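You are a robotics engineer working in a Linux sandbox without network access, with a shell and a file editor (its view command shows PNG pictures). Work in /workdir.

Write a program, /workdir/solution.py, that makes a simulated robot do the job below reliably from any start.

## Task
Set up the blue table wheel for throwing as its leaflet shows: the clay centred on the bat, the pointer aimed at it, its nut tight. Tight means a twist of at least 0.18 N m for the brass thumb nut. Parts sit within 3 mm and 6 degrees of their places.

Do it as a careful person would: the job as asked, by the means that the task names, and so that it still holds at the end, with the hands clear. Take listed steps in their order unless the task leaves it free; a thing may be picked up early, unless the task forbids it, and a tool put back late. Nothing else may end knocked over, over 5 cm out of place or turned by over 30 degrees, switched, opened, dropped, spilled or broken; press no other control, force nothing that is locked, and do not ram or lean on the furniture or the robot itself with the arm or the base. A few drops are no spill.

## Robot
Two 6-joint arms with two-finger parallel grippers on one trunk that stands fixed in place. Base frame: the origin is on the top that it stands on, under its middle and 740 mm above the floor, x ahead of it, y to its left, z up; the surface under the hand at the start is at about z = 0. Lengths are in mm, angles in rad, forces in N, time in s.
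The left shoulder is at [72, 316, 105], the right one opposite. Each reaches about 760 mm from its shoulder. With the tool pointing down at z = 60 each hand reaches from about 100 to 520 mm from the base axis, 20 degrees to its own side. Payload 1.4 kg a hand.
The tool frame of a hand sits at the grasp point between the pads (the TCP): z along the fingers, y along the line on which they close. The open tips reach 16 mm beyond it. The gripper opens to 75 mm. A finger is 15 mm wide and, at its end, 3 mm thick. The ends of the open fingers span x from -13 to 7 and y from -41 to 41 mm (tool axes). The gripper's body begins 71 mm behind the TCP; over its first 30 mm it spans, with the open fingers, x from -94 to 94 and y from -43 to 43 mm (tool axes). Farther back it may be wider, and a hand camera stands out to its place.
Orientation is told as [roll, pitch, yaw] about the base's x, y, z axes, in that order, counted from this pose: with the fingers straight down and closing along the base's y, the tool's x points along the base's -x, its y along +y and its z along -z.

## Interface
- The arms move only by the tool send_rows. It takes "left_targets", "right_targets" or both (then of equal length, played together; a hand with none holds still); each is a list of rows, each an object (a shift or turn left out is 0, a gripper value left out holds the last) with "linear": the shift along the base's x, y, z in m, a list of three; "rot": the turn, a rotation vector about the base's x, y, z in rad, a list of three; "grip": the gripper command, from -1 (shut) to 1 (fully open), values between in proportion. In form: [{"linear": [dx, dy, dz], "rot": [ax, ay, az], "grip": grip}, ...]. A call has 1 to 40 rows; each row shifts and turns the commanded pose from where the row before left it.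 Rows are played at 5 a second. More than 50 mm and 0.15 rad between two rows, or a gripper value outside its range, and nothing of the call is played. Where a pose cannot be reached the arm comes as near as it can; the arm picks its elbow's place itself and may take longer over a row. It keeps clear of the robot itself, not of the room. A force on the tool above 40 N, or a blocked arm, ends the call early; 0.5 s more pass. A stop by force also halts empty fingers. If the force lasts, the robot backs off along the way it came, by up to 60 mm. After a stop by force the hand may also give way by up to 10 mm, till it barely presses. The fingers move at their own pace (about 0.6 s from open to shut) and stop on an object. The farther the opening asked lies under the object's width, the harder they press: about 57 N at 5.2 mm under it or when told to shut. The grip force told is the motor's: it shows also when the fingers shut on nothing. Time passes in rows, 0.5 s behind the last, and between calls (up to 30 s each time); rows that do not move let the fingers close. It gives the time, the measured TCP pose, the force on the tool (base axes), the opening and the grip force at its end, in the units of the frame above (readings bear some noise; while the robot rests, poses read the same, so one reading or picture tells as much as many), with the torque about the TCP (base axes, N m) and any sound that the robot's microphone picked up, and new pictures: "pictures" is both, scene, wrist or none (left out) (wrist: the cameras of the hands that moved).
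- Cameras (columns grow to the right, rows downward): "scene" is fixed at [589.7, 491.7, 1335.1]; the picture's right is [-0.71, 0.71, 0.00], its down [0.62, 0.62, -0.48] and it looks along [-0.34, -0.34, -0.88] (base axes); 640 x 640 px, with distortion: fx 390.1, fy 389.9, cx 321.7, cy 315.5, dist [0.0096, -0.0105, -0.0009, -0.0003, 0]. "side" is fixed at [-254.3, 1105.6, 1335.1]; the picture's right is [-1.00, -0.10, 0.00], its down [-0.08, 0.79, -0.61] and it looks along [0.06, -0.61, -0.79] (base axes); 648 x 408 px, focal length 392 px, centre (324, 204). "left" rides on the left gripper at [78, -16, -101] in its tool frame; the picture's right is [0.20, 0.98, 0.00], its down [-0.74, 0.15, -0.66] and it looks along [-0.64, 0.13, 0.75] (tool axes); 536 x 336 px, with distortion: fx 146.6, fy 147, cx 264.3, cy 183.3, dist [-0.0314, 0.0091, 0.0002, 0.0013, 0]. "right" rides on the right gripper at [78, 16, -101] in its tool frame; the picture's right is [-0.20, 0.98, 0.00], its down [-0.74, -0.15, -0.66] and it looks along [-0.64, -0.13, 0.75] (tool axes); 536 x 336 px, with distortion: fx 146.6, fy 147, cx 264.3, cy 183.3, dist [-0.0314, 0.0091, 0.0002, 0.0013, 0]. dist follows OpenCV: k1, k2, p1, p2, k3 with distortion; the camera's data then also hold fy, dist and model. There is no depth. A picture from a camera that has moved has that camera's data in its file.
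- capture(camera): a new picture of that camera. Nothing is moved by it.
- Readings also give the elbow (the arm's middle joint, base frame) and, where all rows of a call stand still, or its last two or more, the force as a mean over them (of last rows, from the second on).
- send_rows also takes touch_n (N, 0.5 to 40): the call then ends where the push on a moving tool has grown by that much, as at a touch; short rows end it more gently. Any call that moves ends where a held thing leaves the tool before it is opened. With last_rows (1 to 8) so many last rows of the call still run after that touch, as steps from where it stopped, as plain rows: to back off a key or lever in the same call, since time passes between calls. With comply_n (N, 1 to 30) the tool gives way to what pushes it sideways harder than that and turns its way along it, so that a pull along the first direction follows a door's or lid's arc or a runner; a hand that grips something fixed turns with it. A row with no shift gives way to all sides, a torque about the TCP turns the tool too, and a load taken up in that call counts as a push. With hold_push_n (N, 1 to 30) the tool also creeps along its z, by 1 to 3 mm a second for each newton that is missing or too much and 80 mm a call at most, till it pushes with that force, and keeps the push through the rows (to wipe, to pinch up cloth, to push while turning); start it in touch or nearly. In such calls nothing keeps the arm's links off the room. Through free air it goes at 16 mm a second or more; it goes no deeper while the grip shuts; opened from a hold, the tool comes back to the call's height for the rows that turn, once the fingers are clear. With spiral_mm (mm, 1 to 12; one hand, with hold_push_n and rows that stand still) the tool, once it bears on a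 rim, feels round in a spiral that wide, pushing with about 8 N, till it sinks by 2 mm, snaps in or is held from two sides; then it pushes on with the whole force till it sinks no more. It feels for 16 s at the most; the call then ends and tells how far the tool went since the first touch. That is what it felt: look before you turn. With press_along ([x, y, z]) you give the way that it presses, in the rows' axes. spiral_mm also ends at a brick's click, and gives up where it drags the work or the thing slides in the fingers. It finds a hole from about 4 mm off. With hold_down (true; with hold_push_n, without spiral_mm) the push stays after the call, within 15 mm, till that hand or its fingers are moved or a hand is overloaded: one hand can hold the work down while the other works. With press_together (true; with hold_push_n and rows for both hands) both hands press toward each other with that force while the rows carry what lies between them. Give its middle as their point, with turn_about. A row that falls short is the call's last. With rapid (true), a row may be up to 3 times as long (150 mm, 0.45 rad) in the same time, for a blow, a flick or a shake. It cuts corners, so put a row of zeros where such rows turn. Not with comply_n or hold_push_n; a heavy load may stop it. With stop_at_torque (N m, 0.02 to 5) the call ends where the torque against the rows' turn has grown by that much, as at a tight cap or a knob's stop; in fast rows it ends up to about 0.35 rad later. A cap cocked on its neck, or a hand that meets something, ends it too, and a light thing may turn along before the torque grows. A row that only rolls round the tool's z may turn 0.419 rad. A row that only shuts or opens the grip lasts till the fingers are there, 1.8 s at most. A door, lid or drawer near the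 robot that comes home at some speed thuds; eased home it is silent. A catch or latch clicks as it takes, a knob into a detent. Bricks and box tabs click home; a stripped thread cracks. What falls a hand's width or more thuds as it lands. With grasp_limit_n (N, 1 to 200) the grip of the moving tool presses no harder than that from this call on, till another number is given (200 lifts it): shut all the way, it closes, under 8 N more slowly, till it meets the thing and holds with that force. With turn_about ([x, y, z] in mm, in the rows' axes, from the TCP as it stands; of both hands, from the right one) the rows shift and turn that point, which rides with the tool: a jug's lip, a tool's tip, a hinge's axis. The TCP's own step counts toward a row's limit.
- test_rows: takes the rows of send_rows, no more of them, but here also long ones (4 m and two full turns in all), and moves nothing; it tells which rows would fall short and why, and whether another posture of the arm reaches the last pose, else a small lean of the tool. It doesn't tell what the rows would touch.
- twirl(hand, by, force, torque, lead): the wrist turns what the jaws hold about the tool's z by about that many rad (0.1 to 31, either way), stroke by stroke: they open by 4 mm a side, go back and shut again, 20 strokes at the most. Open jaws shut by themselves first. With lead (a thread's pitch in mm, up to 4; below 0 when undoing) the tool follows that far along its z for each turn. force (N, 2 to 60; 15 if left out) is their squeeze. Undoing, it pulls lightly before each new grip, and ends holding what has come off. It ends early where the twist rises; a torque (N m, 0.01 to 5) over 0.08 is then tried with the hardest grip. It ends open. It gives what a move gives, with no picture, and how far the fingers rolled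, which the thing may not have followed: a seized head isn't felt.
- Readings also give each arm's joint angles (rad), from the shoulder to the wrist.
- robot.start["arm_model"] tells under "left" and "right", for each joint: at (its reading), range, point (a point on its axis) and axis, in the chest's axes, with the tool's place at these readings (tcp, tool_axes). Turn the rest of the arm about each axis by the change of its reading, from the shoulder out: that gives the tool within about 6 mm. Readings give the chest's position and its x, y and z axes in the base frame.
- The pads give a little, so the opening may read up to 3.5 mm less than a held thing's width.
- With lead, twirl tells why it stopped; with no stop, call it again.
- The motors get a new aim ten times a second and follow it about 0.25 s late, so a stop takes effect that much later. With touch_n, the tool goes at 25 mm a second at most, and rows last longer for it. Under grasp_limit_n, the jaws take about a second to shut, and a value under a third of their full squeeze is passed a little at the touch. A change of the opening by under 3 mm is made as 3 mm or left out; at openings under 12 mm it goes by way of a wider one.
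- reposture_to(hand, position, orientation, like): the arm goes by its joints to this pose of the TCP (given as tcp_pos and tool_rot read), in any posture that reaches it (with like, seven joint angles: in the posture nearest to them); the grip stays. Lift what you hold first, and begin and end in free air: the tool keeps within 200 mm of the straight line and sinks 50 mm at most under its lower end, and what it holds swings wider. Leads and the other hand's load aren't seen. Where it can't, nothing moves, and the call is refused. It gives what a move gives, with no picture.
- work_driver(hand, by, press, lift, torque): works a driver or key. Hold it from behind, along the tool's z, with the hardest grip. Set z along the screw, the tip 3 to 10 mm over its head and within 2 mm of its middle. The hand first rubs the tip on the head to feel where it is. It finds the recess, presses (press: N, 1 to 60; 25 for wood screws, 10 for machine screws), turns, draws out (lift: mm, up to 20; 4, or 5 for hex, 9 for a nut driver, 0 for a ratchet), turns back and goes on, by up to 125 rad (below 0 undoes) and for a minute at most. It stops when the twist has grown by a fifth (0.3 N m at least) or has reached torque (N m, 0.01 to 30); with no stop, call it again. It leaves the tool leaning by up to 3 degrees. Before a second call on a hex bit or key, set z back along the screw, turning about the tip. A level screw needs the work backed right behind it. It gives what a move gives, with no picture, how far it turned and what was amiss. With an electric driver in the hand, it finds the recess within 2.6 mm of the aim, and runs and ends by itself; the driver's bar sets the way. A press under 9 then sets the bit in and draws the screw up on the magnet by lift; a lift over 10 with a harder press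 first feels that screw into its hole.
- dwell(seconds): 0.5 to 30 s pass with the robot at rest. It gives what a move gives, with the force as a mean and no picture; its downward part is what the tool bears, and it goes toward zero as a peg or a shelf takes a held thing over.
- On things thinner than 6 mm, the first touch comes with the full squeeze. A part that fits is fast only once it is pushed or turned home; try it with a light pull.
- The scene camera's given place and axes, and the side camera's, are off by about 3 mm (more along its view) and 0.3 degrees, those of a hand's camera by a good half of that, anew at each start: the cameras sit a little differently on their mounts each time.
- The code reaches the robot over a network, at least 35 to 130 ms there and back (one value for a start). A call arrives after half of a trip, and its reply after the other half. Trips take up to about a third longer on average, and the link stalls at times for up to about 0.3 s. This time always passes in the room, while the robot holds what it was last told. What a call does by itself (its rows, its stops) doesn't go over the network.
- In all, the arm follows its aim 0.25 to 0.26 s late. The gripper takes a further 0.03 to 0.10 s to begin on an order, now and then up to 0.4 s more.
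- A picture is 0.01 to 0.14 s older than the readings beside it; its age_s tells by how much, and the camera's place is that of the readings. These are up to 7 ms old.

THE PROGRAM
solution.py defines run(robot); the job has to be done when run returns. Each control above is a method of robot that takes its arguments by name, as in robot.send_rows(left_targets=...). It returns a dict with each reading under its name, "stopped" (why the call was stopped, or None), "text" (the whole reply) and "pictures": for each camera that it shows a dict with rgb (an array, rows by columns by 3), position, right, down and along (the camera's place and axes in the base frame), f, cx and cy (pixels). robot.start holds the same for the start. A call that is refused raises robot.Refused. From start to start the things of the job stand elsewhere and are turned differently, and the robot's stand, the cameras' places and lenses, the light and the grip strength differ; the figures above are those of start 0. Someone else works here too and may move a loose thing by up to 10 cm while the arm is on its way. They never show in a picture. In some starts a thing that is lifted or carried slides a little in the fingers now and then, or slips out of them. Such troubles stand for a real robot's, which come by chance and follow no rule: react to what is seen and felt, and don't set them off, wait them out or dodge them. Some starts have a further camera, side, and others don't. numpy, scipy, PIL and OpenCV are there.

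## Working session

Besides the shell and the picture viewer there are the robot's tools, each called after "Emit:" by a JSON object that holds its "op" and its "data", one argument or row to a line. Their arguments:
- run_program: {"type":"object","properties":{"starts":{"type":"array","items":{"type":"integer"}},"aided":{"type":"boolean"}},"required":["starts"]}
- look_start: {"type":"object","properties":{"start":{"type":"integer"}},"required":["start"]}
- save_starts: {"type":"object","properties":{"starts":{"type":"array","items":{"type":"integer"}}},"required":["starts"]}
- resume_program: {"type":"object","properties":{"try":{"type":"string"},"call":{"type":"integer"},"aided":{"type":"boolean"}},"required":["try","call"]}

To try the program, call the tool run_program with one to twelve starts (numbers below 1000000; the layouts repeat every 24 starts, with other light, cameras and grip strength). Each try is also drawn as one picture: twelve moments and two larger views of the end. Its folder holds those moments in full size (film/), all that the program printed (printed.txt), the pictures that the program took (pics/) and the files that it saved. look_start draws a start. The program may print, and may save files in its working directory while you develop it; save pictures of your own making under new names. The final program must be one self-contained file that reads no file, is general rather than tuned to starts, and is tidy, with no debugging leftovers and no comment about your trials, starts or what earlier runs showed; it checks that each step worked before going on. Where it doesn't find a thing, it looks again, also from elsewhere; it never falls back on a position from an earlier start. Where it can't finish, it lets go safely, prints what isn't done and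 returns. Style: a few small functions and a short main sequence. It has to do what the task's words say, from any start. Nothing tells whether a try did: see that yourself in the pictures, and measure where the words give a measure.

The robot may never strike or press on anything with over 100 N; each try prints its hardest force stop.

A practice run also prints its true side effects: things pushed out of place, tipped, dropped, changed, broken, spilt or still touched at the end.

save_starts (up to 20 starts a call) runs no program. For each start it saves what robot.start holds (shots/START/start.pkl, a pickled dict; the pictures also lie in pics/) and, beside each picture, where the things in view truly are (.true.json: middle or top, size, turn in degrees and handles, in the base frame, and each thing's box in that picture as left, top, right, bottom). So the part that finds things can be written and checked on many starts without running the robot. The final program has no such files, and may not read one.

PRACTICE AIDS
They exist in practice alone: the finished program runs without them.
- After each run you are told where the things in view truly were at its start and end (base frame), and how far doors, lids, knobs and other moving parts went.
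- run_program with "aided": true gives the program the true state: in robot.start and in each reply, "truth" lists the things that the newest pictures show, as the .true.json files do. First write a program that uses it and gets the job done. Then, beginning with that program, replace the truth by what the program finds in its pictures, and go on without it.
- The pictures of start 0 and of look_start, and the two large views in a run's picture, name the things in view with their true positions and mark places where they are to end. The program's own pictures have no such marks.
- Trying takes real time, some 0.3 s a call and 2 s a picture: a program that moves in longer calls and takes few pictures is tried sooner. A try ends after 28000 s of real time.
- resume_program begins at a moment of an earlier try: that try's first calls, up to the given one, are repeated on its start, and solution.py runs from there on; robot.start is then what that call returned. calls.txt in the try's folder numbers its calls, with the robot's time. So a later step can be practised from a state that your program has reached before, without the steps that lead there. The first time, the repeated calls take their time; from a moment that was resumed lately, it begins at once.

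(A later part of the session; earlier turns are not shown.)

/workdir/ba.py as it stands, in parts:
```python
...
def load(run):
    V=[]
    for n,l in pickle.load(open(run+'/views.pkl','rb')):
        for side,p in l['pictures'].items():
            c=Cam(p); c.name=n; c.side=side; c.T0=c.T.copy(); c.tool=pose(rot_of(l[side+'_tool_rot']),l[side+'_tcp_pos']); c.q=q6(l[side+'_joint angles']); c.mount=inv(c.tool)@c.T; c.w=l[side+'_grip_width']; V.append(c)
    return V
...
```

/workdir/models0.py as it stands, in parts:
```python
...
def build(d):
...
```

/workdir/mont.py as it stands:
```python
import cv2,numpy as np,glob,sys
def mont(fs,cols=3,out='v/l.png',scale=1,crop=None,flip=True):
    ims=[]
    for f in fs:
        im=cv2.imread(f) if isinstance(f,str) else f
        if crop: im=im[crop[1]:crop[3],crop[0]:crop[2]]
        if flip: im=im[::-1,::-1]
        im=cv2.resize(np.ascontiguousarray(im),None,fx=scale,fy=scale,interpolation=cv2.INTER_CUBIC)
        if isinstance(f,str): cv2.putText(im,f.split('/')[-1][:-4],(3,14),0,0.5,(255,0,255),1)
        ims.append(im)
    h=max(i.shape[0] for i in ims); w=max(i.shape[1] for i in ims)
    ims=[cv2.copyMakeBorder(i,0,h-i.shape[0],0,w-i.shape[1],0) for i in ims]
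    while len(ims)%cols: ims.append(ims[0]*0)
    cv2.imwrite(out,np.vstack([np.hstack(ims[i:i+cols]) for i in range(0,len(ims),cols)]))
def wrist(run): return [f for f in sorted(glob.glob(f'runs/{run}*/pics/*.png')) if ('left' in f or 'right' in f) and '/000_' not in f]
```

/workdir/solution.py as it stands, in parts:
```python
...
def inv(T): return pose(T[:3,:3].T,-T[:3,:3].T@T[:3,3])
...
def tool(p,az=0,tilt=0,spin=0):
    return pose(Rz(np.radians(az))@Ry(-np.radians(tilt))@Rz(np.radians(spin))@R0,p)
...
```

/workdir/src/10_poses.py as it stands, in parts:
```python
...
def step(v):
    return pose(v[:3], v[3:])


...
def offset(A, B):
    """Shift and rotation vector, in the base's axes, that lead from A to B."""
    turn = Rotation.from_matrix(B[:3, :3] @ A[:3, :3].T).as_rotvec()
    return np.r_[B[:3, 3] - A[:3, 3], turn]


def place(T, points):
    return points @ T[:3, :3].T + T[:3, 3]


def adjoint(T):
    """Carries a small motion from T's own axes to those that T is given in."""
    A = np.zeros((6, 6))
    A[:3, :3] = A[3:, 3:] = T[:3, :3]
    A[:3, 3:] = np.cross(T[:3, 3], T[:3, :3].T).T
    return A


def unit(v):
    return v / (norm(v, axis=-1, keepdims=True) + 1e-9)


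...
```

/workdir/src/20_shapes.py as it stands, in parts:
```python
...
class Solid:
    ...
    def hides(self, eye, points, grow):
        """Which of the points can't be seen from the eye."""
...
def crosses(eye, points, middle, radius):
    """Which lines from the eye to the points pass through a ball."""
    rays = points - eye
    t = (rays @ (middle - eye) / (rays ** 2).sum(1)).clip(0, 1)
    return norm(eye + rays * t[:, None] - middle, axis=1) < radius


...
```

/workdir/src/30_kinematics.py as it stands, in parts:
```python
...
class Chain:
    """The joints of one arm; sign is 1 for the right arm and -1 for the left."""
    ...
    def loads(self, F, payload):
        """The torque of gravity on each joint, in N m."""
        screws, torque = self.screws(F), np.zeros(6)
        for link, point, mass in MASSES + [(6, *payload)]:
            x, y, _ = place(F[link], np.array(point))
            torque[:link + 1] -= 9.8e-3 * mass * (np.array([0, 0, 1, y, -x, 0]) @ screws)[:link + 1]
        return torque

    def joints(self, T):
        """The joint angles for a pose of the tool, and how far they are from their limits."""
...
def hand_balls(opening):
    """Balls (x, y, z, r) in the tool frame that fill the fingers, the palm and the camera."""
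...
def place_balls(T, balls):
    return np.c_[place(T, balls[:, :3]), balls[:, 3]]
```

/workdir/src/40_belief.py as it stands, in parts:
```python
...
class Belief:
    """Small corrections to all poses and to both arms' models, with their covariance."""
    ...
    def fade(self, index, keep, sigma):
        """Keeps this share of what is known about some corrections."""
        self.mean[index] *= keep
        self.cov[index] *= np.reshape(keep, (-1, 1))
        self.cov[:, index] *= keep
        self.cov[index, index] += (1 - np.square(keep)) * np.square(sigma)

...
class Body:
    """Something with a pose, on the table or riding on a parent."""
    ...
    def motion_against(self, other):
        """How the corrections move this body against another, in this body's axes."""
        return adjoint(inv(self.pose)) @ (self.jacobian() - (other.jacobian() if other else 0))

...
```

```bash
cd /workdir/src && cat > 50_vision.py <<'E'
# --------------------------------------------------------------------- vision

class View:
    """A picture, with the camera's body and the things that may block its sight."""

    def __init__(self, picture, camera, bodies, balls):
        self.camera, self.bodies, self.balls = camera, bodies, balls
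        self.image = picture['rgb'].astype(np.float32)
        self.focal = np.array([picture['f'], picture.get('fy', picture['f'])])
        self.centre = np.array([picture['cx'], picture['cy']])
        self.dist = picture.get('dist', np.zeros(5))

    def pixels(self, points):
        """Where points, given in the camera's frame, lie in the picture."""
        depth = np.maximum(points[..., 2], 1e-3)
        x, y = (points[..., 0] / depth).clip(-3, 3), (points[..., 1] / depth).clip(-3, 3)
        k1, k2, p1, p2, k3 = self.dist
        r = np.minimum(x * x + y * y, 5)
        gain = 1 + r * (k1 + r * (k2 + r * k3))
        return np.stack([x * gain + 2 * p1 * x * y + p2 * (r + 2 * x * x),
                         y * gain + p1 * (r + 2 * y * y) + 2 * p2 * x * y], -1) * self.focal + self.centre

    def covers(self, uv):
        return ((uv > 2) & (uv < np.array(self.image.shape[1::-1]) - 3)).all(-1)

    def edges(self, body):
        """The body's creases and outlines that are in sight."""
        camera, T, E = self.camera.pose, body.pose, body.shape.edges
        rays = place(inv(T), camera[:3, 3]) - E[:, :3]
        E = E[((E[:, 6:9] * E[:, 9:]).sum(1) < 0.6) | ((rays * E[:, 6:9]).sum(1) * (rays * E[:, 9:]).sum(1) < 0)]
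        Q = place(inv(camera) @ T, E[:, :3])
        E = E[self.covers(self.pixels(Q)) & (Q[:, 2] > 20)]
        for other in self.bodies:
            if len(E) and (other is not body or body.shape.grow < 0):
                to_other = inv(other.pose)
                eye, points = place(to_other, camera[:3, 3]), place(to_other @ T, E[:, :3])
                if crosses(eye, points, other.shape.middle, other.shape.radius + 3).any():
                    E = E[~np.any([s.hides(eye, points, other.shape.grow) for s in other.shape.solids], 0)]
        points = place(T, E[:, :3])
        return E[~np.any([crosses(camera[:3, 3], points, ball[:3], ball[3]) for ball in self.balls], 0)]

    def nearest_edge(self, uv, along, reach):
        """The distance across to the likeliest edge at each pixel, and the edge's strength."""
        across = along @ [[0, 1], [-1, 0]]
        s = np.arange(-reach.max() - 1, reach.max() + 1.1, 0.5)
        grid = (uv[:, None] + across[:, None] * s[:, None]).astype(np.float32)
        profile = sum(cv2.remap(self.image, grid + (k * along[:, None]).astype(np.float32), None, cv2.INTER_CUBIC,
                                borderMode=cv2.BORDER_REPLICATE) for k in (-0.9, 0, 0.9)) / 3
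        slope = norm(profile[:, 2:] - profile[:, :-2], axis=2)
        a, b, c = slope[:, :-2], slope[:, 1:-1], slope[:, 2:]
        where = s[2:-2] + 0.25 * (c - a) / np.maximum(2 * b - a - c, 1e-6)
        b = b * ((b > a) & (b >= c) & (np.abs(where) < reach[:, None]))
        best = np.arange(len(uv)), (np.minimum(b, 25) * np.exp(-(s[2:-2] / reach[:, None]) ** 2)).argmax(1)
        return across, where[best] * (b[best] > 0), b[best] ** 2 / (b[best] ** 2 + 100)

    def match(self, body, E, doubt, share):
        """What the edges tell of a motion of the body (information, pull), and the share of them that fits."""
        T = inv(self.camera.pose) @ body.pose
        Q, stretch = place(T, E[:, :3]), E[:, 3:6] @ T[:3, :3].T
        uv = self.pixels(Q)
        along = self.pixels(Q + stretch) - uv
        length = np.minimum(norm(along, axis=1), 2.5) / 2.5
        slope = unit(along) @ [[0, 1], [-1, 0]] * self.focal / Q[:, 2:]
        slope = np.c_[slope, -(slope * Q[:, :2]).sum(1) / Q[:, 2]] @ T[:3, :3]
        J = np.c_[slope, np.cross(E[:, :3], slope)]
        reach = 1.6 + share * np.minimum(2.5 * np.sqrt((J @ doubt * J).sum(1).clip(0)), 14)
        _, miss, strength = self.nearest_edge(uv, unit(along), reach)
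        weight = length * strength / ((0.3 * reach) ** 2 + miss ** 2)
        information, pull = J.T * weight @ J, J.T * weight @ miss
        # Errors that many edges share set a floor under what one picture can tell.
        ray = place(inv(T), np.zeros(3)) - body.shape.middle
        size = norm(uv.std(0)) + 1
        floor = np.diag([0.08 ** 2] * 3 + [(0.15 / size) ** 2] * 3)
        floor[:3, :3] += np.outer(ray, ray) * (0.25 / size) ** 2
        A = adjoint(pose(body.shape.middle))
        soften = inv(np.eye(6) + information @ A @ floor @ A.T)
        return soften @ information, soften @ pull, np.average(strength * (np.abs(miss) < 0.9), weights=length)

    def observe(self, bodies):
        """Corrects the belief by the bodies' edges; gives each body's share of fitting edges."""
        belief = self.camera.belief
        prior, fit = belief.mean.copy(), {}
        for k, share in enumerate((1, 1, 0.75, 0.55, 0.4, 0.25, 0.15, 0.05, 0, 0)):
            if k in (0, 3, 7):
                edges = {body: self.edges(body) for body in bodies}
            H, g = np.zeros_like(belief.cov), np.zeros_like(prior)
            for body, E in edges.items():
                if len(E) >= 6:
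                    A = body.motion_against(self.camera)
                    information, pull, fit[body] = self.match(body, E, A @ belief.cov @ A.T, share)
                    if share or fit[body] > 0.25:
                        H, g = H + A.T @ information @ A, g + A.T @ pull
            cov = np.linalg.solve(np.eye(len(g)) + belief.cov @ H, belief.cov)
            belief.mean = prior + cov @ (g + H @ (belief.mean - prior))
        belief.cov = (cov + cov.T) / 2
        return fit


E
cat > 60_arm.py <<'E'
# ------------------------------------------------------------------- the arms

PLAY = np.array([0.0015, 0.001, 0.001, 0.002, 0.003, 0.003])
# Joint offsets, sag for each N m, play, and the shift and turn of the arm's foot and of its tool.
MODEL_SIGMA = np.r_[[0.01, 0.01, 0.015, 0.025, 0.035, 0.035], [0.001, 0.002, 0.004, 0.012, 0.012, 0.012], PLAY,
                    [2, 2, 1.5, 0.01, 0.015, 0.005], [2, 2, 2, 0.01, 0.01, 0.015]]
NO_LOAD = (0, 0, 0), 0.0


def rows_along(poses, grip):
    rows = [offset(A, B) for A, B in zip(poses, poses[1:])]
    return [dict(linear=list(v[:3] / 1000), rot=list(v[3:]), **({} if grip is None else {'grip': grip})) for v in rows]


def grip_for(opening):
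    return None if opening is None else float(np.clip(opening / 37.5 - 1, -1, 1))


class Arm:
    """An arm and its hand. Its pose is where the tool truly is, its reading what the motors tell."""

    def __init__(self, cell, side):
        self.cell, self.side, self.belief = cell, side, cell.belief
        self.chain = Chain(1 if side == 'right' else -1)
        self.index = self.belief.add(MODEL_SIGMA)
        self.payload, self.q = NO_LOAD, np.zeros(6)
        self.fingers = {s: Body(self.belief, np.eye(4), parent=self, shape=FINGERS[s], name='finger') for s in FINGERS}
        self.palm = Body(self.belief, np.eye(4), parent=self, shape=PALM, name='palm')
        self.read(cell.robot.start)
        picture = cell.robot.start['pictures'][side]
        camera = pose(picture['position'])
        camera[:3, :3] = Rotation.from_matrix(np.transpose([picture[k] for k in ('right', 'down', 'along')])).as_matrix()
        self.camera = Body(self.belief, inv(self.reading) @ camera, [1.7] * 3 + [0.003] * 3, self)

    def read(self, reply):
        self.reading = pose(reply[self.side + '_tcp_pos'], Rotation.from_euler('xyz', reply[self.side + '_tool_rot']).as_rotvec()) @ DOWN
        self.opening, self.force = reply[self.side + '_grip_width'], np.array(reply[self.side + '_contact_force'])
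        q, _ = self.chain.joints(self.reading)
        self.belief.fade(self.index[12:18], np.exp(-np.abs(q - self.q) / 0.15), PLAY)
        self.q, self.frames = q, self.chain.frames(q)
        self.loads = self.chain.loads(self.frames, self.payload)
        for side, finger in self.fingers.items():
            finger.T = pose(side * self.opening / 2 * Y)

    def true_pose(self, q, loads):
        offsets, sag, play, foot, tip = self.belief.mean[self.index].reshape(5, 6)
        return step(foot) @ self.chain.frames(q + offsets + sag * loads + play)[6] @ step(tip)

    @property
    def pose(self):
        return self.true_pose(self.q, self.loads)

    def jacobian(self):
        J, screws = np.zeros((6, len(self.belief.mean))), self.chain.screws(self.frames)
        J[:, self.index] = np.hstack([screws, screws * self.loads, screws, np.eye(6), adjoint(self.pose)])
        return J

    def aim(self, T):
        """The reading at which the tool truly is at T."""
        A = T @ inv(self.pose) @ self.reading
        for _ in range(3):
            q, _ = self.chain.joints(A)
            frames = self.chain.frames(q)
            A = frames[6] @ inv(self.true_pose(q, self.chain.loads(frames, self.payload))) @ T
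        return A

    def balls(self, q=None, T=None, opening=None):
        """Balls that fill the arm and its hand, as they are or at other joint angles."""
        frames = self.frames if q is None else self.chain.frames(q)
        T = self.pose if q is None else frames[6] @ inv(self.reading) @ self.pose if T is None else T
        hand = place_balls(T, hand_balls(self.opening if opening is None else opening))
        return np.vstack([hand] + [place_balls(frames[k], balls) for k, balls in ARM_BALLS.items()])

    def call(self, control, **options):
        reply = getattr(self.cell.robot, control)(**options)
        for arm in self.cell.arms:
            arm.read(reply)
        return reply

    def send(self, poses, opening=None, **options):
        """Plays the steps between the poses; gives the last reply."""
        rows = rows_along(poses, grip_for(opening))
        for k in range(0, len(rows), 40):
            reply = self.call('send_rows', **{self.side + '_targets': rows[k:k + 40]}, **options)
            if reply['stopped']:
                break
        return reply

    def move(self, T, opening=None, pace=25, **options):
        """Goes straight to the true pose T, by pace mm a row."""
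        v = offset(self.reading, self.aim(T))
        n = int(max(norm(v[:3]) / pace, norm(v[3:]) / 0.12)) + 1
        poses = [pose(self.reading[:3, 3] + v[:3] * k / n, v[3:] * k / n) @ pose(-self.reading[:3, 3]) @ self.reading
                 for k in range(n + 1)]
        return self.send(poses, opening, **options)

    def reach(self, T, within=0.5, **options):
        """Moves to T and takes up what the soft joints leave undone."""
        for _ in range(4):
            reply = self.move(T, **options)
            miss = offset(self.pose, T)
            if reply['stopped'] or (norm(miss[:3]) < within and norm(miss[3:]) < within / 60):
                break
        return reply

    def grip(self, opening, **options):
        return self.send([self.reading] * 2, opening, **options)

    def view(self, picture=None):
        picture = picture or self.call('capture', camera=self.side)['pictures'][self.side]
        others = [arm.balls() for arm in self.cell.arms if arm is not self][0]
        return View(picture, self.camera, self.cell.things + [self.palm, *self.fingers.values()], others[others[:, 3] > 8])

    def look(self, view=None):
        """Takes a picture and learns from all that it shows."""
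        view = view or self.view()
        near = [b for b in self.cell.things if norm(b.pose[:3, 3] - self.camera.pose[:3, 3]) < 350 + b.shape.radius]
        empty = self.opening > 60 and not any(b.parent is self for b in near)
        return view.observe(near + (list(self.fingers.values()) if empty else []))


E
cat > 70_cell.py <<'E'
class Cell:
    def __init__(self, robot):
        self.robot, self.belief, self.things = robot, Belief(), []
        self.arms = [Arm(self, side) for side in ('left', 'right')]

    def add(self, name, T, sigma):
        self.things.append(Body(self.belief, T, sigma, shape=SHAPES[name], name=name))
        return self.things[-1]


E
cd /workdir && cat > build.py <<'E'
import glob,sys
def source(upto='99'): return ''.join(open(f).read() for f in sorted(glob.glob('/workdir/src/[0-9]*.py')) if f.split('/')[-1][:2]<=upto)
if __name__=='__main__':
    s=source().rstrip()+'\n'
    for f in sys.argv[1:]: s+='\n\n'+open(f).read()
    open('/workdir/solution.py','w').write(s); compile(s,'solution.py','exec'); print(len(s.splitlines()),'lines')
E
cat > devlib.py <<'E'
import pickle,json,time,os
np.set_printoptions(precision=2,suppress=True,linewidth=200)
def truth_poses(things):
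    out=[]
    for t in things:
        c=np.array(t['centre'],float); y=np.radians(t['yaw']); n=t['name']; z0=t['foot_top_z'][0]
        k={'splash pan half':('pan',0,(0,-61.5),0),'aluminium head':('head',90,(0,0),0),'small red bat':('bat',90,(0,0),0),'stiff clay ball':('ball',0,(0,0),0),'bat pin':('pin',0,(0,0),12),
           'gauge post':('post',0,(0,0),0),'gauge pointer':('pointer',180,(-44.5,0),0),'brass thumb nut':('nut',0,(0,0),0),'table wheel':('wheel',90,(0,0),0),'pin rack':('rack',90,(0,0),0)}.get(n)
        if k: out.append((k[0],pose((c[0],c[1],z0+k[3]),(y+np.radians(k[1]))*Z)@pose((*k[2],0))))
    return out
def layout_truth(n):
    import glob
    n%=24; seen={}
    for f in sorted(glob.glob(f'/workdir/shots/{n}/pics/*.true.json')):
        for t in json.load(open(f))['things']: seen[t['name'],tuple(t['centre'])]=t
    out=truth_poses(seen.values()); names=[k for k,_ in out]
    if 'wheel' not in names: out.append(('wheel',pose((380,430 if n==15 else 230 if n in(0,1,4,9,10,11,12,14) else 130,0))))
    return sorted(out,key=lambda o:o[0]!='wheel')
def overlay(view,bodies,sc=2,fit=None,colour=(0,255,0)):
    im=cv2.resize((255*(view.image[:,:,::-1]/255)**.7).astype(np.uint8),None,fx=sc,fy=sc,interpolation=cv2.INTER_CUBIC)
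    for b in bodies:
        E=view.edges(b)
        if len(E):
            for u,v in (view.pixels(place(inv(view.camera.pose)@b.pose,E[:,:3]))+.5)*sc-.5: cv2.circle(im,(int(round(u)),int(round(v))),0 if sc<4 else 1,colour if not fit or fit.get(b,0)>.25 else (0,0,255),-1)
    return im
def sd(b,other=None):
    A=b.motion_against(other); C=A@b.belief.cov@A.T; return np.sqrt(np.diag(C))*[1,1,1,57.3,57.3,57.3]
def show(T): return np.r_[T[:3,3],np.degrees(Rotation.from_matrix(T[:3,:3]).as_rotvec())].round(1)
E
cat > t1.py <<'E'
import build; exec(build.source('70')); exec(open('devlib.py').read())
from mont import mont
L=pickle.load(open('runs/007_start1/views.pkl','rb'))
class R: start=pickle.load(open('shots/1/start.pkl','rb'))
t=time.time(); cell=Cell(R)
for k,T in layout_truth(1): cell.add(k,T,[2,2,.2,.002,.002,.03])
print([b.name for b in cell.things],len(cell.belief.mean))
ims=[]
for n,l in L:
    for arm in cell.arms: arm.read(l)
    for arm in cell.arms:
        if arm.side in l['pictures']:
            t=time.time(); before=arm.pose; v=arm.view(l['pictures'][arm.side]); fit=arm.look(v)
            print(n,arm.side[0],f'{time.time()-t:.2f}',offset(before,arm.pose)*[1,1,1,57.3,57.3,57.3],' '.join(f'{b.name[:4]}:{f:.2f}' for b,f in fit.items()))
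            ims.append(overlay(v,fit,2,fit))
for b in cell.things: print(b.name,show(b.pose),sd(b,cell.things[0]))
for a in cell.arms: print(cell.belief.mean[a.index].reshape(5,6)*[[57.3]*6,[57.3]*6,[57.3]*6,[1,1,1,57.3,57.3,57.3],[1,1,1,57.3,57.3,57.3]],cell.belief.mean[a.camera.index])
mont(ims[::8],2,'v/l.png')
E
python t1.py
```

```text
['wheel', 'pan', 'pan', 'head', 'bat', 'ball', 'pin', 'pin', 'post', 'pointer', 'nut'] 138
wheel-110_0 l 0.14 [-2.37  3.13  0.73  0.52 -0.45  3.11] whee:0.75 head:0.90 bat:0.80 fing:0.92 fing:0.98
wheel-60_0 l 0.15 [ 0.19 -2.14 -0.15 -0.08  0.07 -0.14] whee:0.80 pan:0.81 head:0.96 bat:0.86 poin:0.73 fing:0.92 fing:0.94
wheel0_0 l 0.18 [-0.56  1.    0.83 -0.13  0.17 -0.13] whee:0.79 pan:0.78 pan:0.68 head:0.94 bat:0.78 poin:0.83 fing:0.89 fing:0.89
wheel50_0 l 0.14 [-1.23  0.01  0.11  0.05 -0.04 -0.07] whee:0.74 pan:0.78 pan:0.77 poin:0.84 fing:0.96 fing:0.89
wheel95_0 l 0.13 [-0.3   0.02  0.79  0.09 -0.07 -0.04] whee:0.73 pan:0.84 pan:0.72 poin:0.77 fing:0.97 fing:0.90
wheel40_30 l 0.15 [-0.36  0.64  0.09 -0.14  0.01  0.21] whee:0.75 pan:0.87 pan:0.80 bat:0.12 poin:0.72 fing:0.99 fing:0.93
wheel-10_30 l 0.17 [ 0.12 -0.1  -0.08  0.01 -0.12 -0.08] whee:0.77 pan:0.73 pan:0.79 head:0.96 bat:0.84 poin:0.83 fing:0.99 fing:0.96
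wheel-60_30 l 0.14 [-0.08 -0.11  0.01  0.01  0.06  0.01] whee:0.80 pan:0.58 head:0.92 bat:0.86 poin:0.63 fing:0.99 fing:0.94
wheel-50_60 l 0.13 [ 0.33  0.83 -0.3  -0.1   0.13  0.06] whee:0.80 pan:0.61 head:0.96 bat:0.72 poin:0.77 fing:1.00 fing:0.95
wheel0_60 l 0.13 [-0.07  0.25 -0.03  0.08  0.03 -0.04] whee:0.86 pan:0.81 pan:0.90 bat:0.82 fing:0.99 fing:1.00
sock-70_30 l 0.12 [ 0.03  0.26  0.38  0.16 -0.08 -0.02] whee:0.72 head:0.93 bat:0.79 post:0.44 fing:0.99 fing:0.94
sock20_30 l 0.15 [ 0.63  0.64 -0.58  0.02  0.04 -0.14] whee:0.75 pan:0.64 pan:0.89 bat:0.79 poin:0.78 nut:0.76 fing:0.99 fing:0.94
sock-20_60 l 0.10 [ 0.63 -1.22 -0.54  0.03 -0.06 -0.32] whee:0.81 bat:0.79 post:0.79 fing:0.97 fing:0.99
peg0_30 l 0.16 [-0.58  0.16  0.15 -0.06  0.01  0.18] whee:0.85 pan:0.73 pan:0.80 head:0.99 poin:0.21 fing:0.98 fing:0.96
peg0_0 l 0.19 [-0.01  0.73  0.13 -0.13 -0.12  0.16] whee:0.84 pan:0.81 pan:0.78 head:0.91 bat:0.85 poin:0.63 fing:0.97 fing:0.81
pan-70_0 l 0.12 [ 0.05  0.09 -0.62 -0.02  0.12 -0.08] whee:0.76 pan:0.77 pan:0.60 poin:0.75 fing:0.71 fing:0.73
pan20_0 l 0.13 [ 0.31  0.37 -0.72 -0.01 -0.06 -0.14] whee:0.77 pan:0.79 pan:0.74 poin:0.88 fing:0.99 fing:0.92
pan90_0 l 0.12 [-0.22 -0.01 -1.04 -0.04  0.11 -0.09] whee:0.56 pan:0.84 pan:0.72 poin:0.84 fing:0.97 fing:0.98
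pan70_35 l 0.14 [-0.19 -0.69 -0.63 -0.31 -0.02  0.07] whee:0.89 pan:0.82 pan:0.77 poin:0.87 fing:0.97 fing:0.99
pan20_35 l 0.13 [-0.27  0.15 -0.38 -0.12  0.01  0.07] whee:0.90 pan:0.81 pan:0.78 fing:0.99 fing:0.99
pan-30_30 l 0.14 [-0.13  0.03 -0.3  -0.07  0.04 -0.08] whee:0.64 pan:0.81 pan:0.74 poin:0.77 fing:0.84 fing:0.76
pan290_0 l 0.08 [ 0.51  0.95  0.43  0.13 -0.21  0.02] pan:0.87 pan:0.81 fing:0.99 fing:0.87
pan280_40 l 0.09 [-0.07  0.36 -0.67 -0.07 -0.06  0.11] pan:0.73 fing:0.99 fing:0.97
ptr-30_20 l 0.08 [ 0.34  2.1   0.57  0.19 -0.16  0.15] whee:0.76 pan:0.49 poin:0.82 fing:0.79 fing:0.98
ptr0_30 l 0.09 [ 0.72 -1.64  0.01 -0.17 -0.14 -0.35] whee:0.39 pan:0.46 pan:0.59 poin:0.82 fing:0.98 fing:0.99
ptr60_20 l 0.11 [ 0.04  1.08  0.35  0.07 -0.09  0.1 ] pan:0.76 pan:0.84 poin:0.57 fing:0.91 fing:0.94
ptr30_45 l 0.11 [ 0.09  0.47 -0.04 -0.06 -0.08  0.14] whee:0.70 pan:0.71 pan:0.76 poin:0.78 fing:0.99 fing:0.96
park l 0.13 [-1.   -0.22 -0.04 -0.06  0.07  0.18] whee:0.80 pan:0.80 pan:0.76 poin:0.83 fing:0.99 fing:0.99
head0_0 r 0.15 [ 2.26 -3.51 -0.72 -2.39 -0.93  0.52] whee:0.82 head:0.94 bat:0.78 ball:0.51 pin:0.67 pin:0.69 fing:0.74 fing:0.91
head130_0 r 0.15 [-0.92 -0.48 -0.57 -0.31  0.08 -0.06] whee:0.70 pan:0.73 head:0.94 bat:0.73 ball:0.31 fing:0.99 fing:0.59
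head60_40 r 0.15 [-1.46  0.14 -1.64  0.04  0.4   0.35] whee:0.81 head:0.97 bat:0.89 post:0.70 fing:0.82 fing:0.94
head40_65 r 0.17 [-0.03 -0.38  0.38  0.46  0.06  0.09] whee:0.88 head:0.97 bat:0.86 ball:0.23 pin:0.64 pin:0.70 post:0.80 fing:1.00 fing:1.00
bat60_30 r 0.12 [-0.31 -1.56 -0.14 -0.12  0.09 -0.23] whee:0.83 head:0.99 bat:0.80 nut:0.70 fing:0.85 fing:0.94
bat40_45 r 0.12 [-0.16  1.42 -0.85  0.05  0.09  0.17] whee:0.80 head:0.88 bat:0.69 nut:0.69 fing:0.98 fing:0.97
bat0_30 r 0.11 [ 1.16 -1.81  0.68 -0.   -0.07 -0.17] whee:0.74 bat:0.67 post:0.73 nut:0.72 fing:0.96 fing:0.97
nut30_40 r 0.07 [-0.03  0.58  0.25 -0.1  -0.1   0.16] bat:0.54 nut:0.72 fing:0.87 fing:0.98
nut-10_40 r 0.07 [-0.29  0.57 -0.09  0.03  0.06  0.12] bat:0.66 nut:0.84 fing:0.99 fing:0.96
pin90_0 r 0.15 [ 0.21 -0.04  0.03  0.    0.    0.02] head:0.96 bat:0.74 ball:0.18 pin:0.56 pin:0.54 post:0.70 nut:0.77 fing:0.95 fing:0.85
pin60_30 r 0.13 [-0.36  0.49 -0.24 -0.1  -0.    0.15] head:0.96 bat:0.91 ball:0.13 pin:0.58 pin:0.59 post:0.55 fing:0.82 fing:0.92
pin-60_0 r 0.07 [ 0.25 -1.27 -0.45 -0.15 -0.01 -0.04] pin:0.56 pin:0.82 post:0.69 fing:0.95 fing:0.96
post20_30 r 0.11 [-0.   -0.24  0.31  0.17  0.01 -0.16] whee:0.88 bat:0.77 post:0.75 nut:0.81 fing:0.92 fing:0.99
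post50_45 r 0.14 [-0.44  1.11 -0.29  0.04  0.12  0.01] whee:0.83 head:0.98 bat:0.89 post:0.68 nut:0.78 fing:0.99 fing:1.00
post20_70 r 0.10 [ 0.42 -1.28 -0.04  0.04  0.02 -0.25] whee:0.95 bat:0.87 post:0.85 nut:0.78 fing:1.00 fing:1.00
post-20_60 r 0.08 [ 0.3  -0.11  0.46  0.02 -0.11 -0.05] bat:0.67 post:0.80 nut:0.75 fing:1.00 fing:1.00
post50_50 r 0.16 [-0.33  0.81 -0.3   0.04  0.08 -0.04] whee:0.87 head:0.96 bat:0.91 pin:0.52 post:0.73 nut:0.83 fing:0.99 fing:1.00
ball40_0 r 0.12 [ 0.02 -0.2  -0.02 -0.13 -0.04 -0.04] whee:0.50 head:0.94 ball:0.23 pin:0.51 fing:0.97 fing:0.97
ball40_20 r 0.14 [-0.02  0.06 -0.04 -0.01  0.05 -0.  ] whee:0.61 head:0.94 bat:0.88 ball:0.27 pin:0.50 fing:0.89 fing:0.99
wheel [379.3 229.1   0.1  -0.1   0.1   0. ] [0. 0. 0. 0. 0. 0.]
pan [373.  375.1   0.   -0.1   0.   -1.2] [0.1  0.11 0.1  0.05 0.04 0.04]
pan [367.6 526.5  -0.    0.1   0.   -3.4] [0.15 0.18 0.16 0.05 0.05 0.06]
head [314.6 -15.5   0.2   0.    0.   -2.2] [0.13 0.16 0.14 0.06 0.06 0.08]
bat [491.1  -4.1  28.   -0.    0.   -1.6] [0.13 0.14 0.13 0.05 0.05 0.06]
ball [ 222.  -143.    -0.2   -0.    -0.  -118.2] [0.28 0.27 0.26 0.12 0.12 1.41]
pin [ 361.2 -184.1   30.1   -0.     0.   -75. ] [0.25 0.23 0.24 0.12 0.12 1.7 ]
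pin [ 404.6 -172.1   30.    -0.    -0.   -74.7] [0.23 0.23 0.23 0.12 0.12 1.7 ]
post [ 453.  -159.     4.     0.     0.   -74.8] [0.22 0.22 0.2  0.08 0.07 0.14]
pointer [538.5 389.7  -0.1  -0.1  -0.1  90.8] [0.15 0.19 0.16 0.11 0.09 0.13]
nut [ 630.2  -74.1   -0.1    0.    -0.  -105. ] [0.23 0.31 0.22 0.12 0.11 1.61]
[[-0.21  0.19 -0.82 -0.17  0.01  2.76]
 [ 0.    0.05  0.22  0.25  0.77 -0.01]
 [-0.06 -0.04 -0.    0.13  0.08  0.13]
 [ 1.38  0.9  -0.28  0.12 -0.88 -0.08]
 [-0.34 -0.39  0.28  0.06  0.07 -0.27]] [-0.76 -0.44  0.2  -0.    0.    0.  ]
[[ 0.36 -0.37 -0.43  0.94  2.12  0.14]
 [ 0.    0.05  0.06  0.27  0.47 -0.  ]
 [ 0.02  0.02  0.    0.    0.09  0.06]
 [ 1.57  0.24 -2.18 -0.   -0.27  0.26]
 [-0.75 -0.02 -0.14  0.06  0.18 -0.09]] [ 1.84  1.28  0.34 -0.01  0.    0.  ]
```

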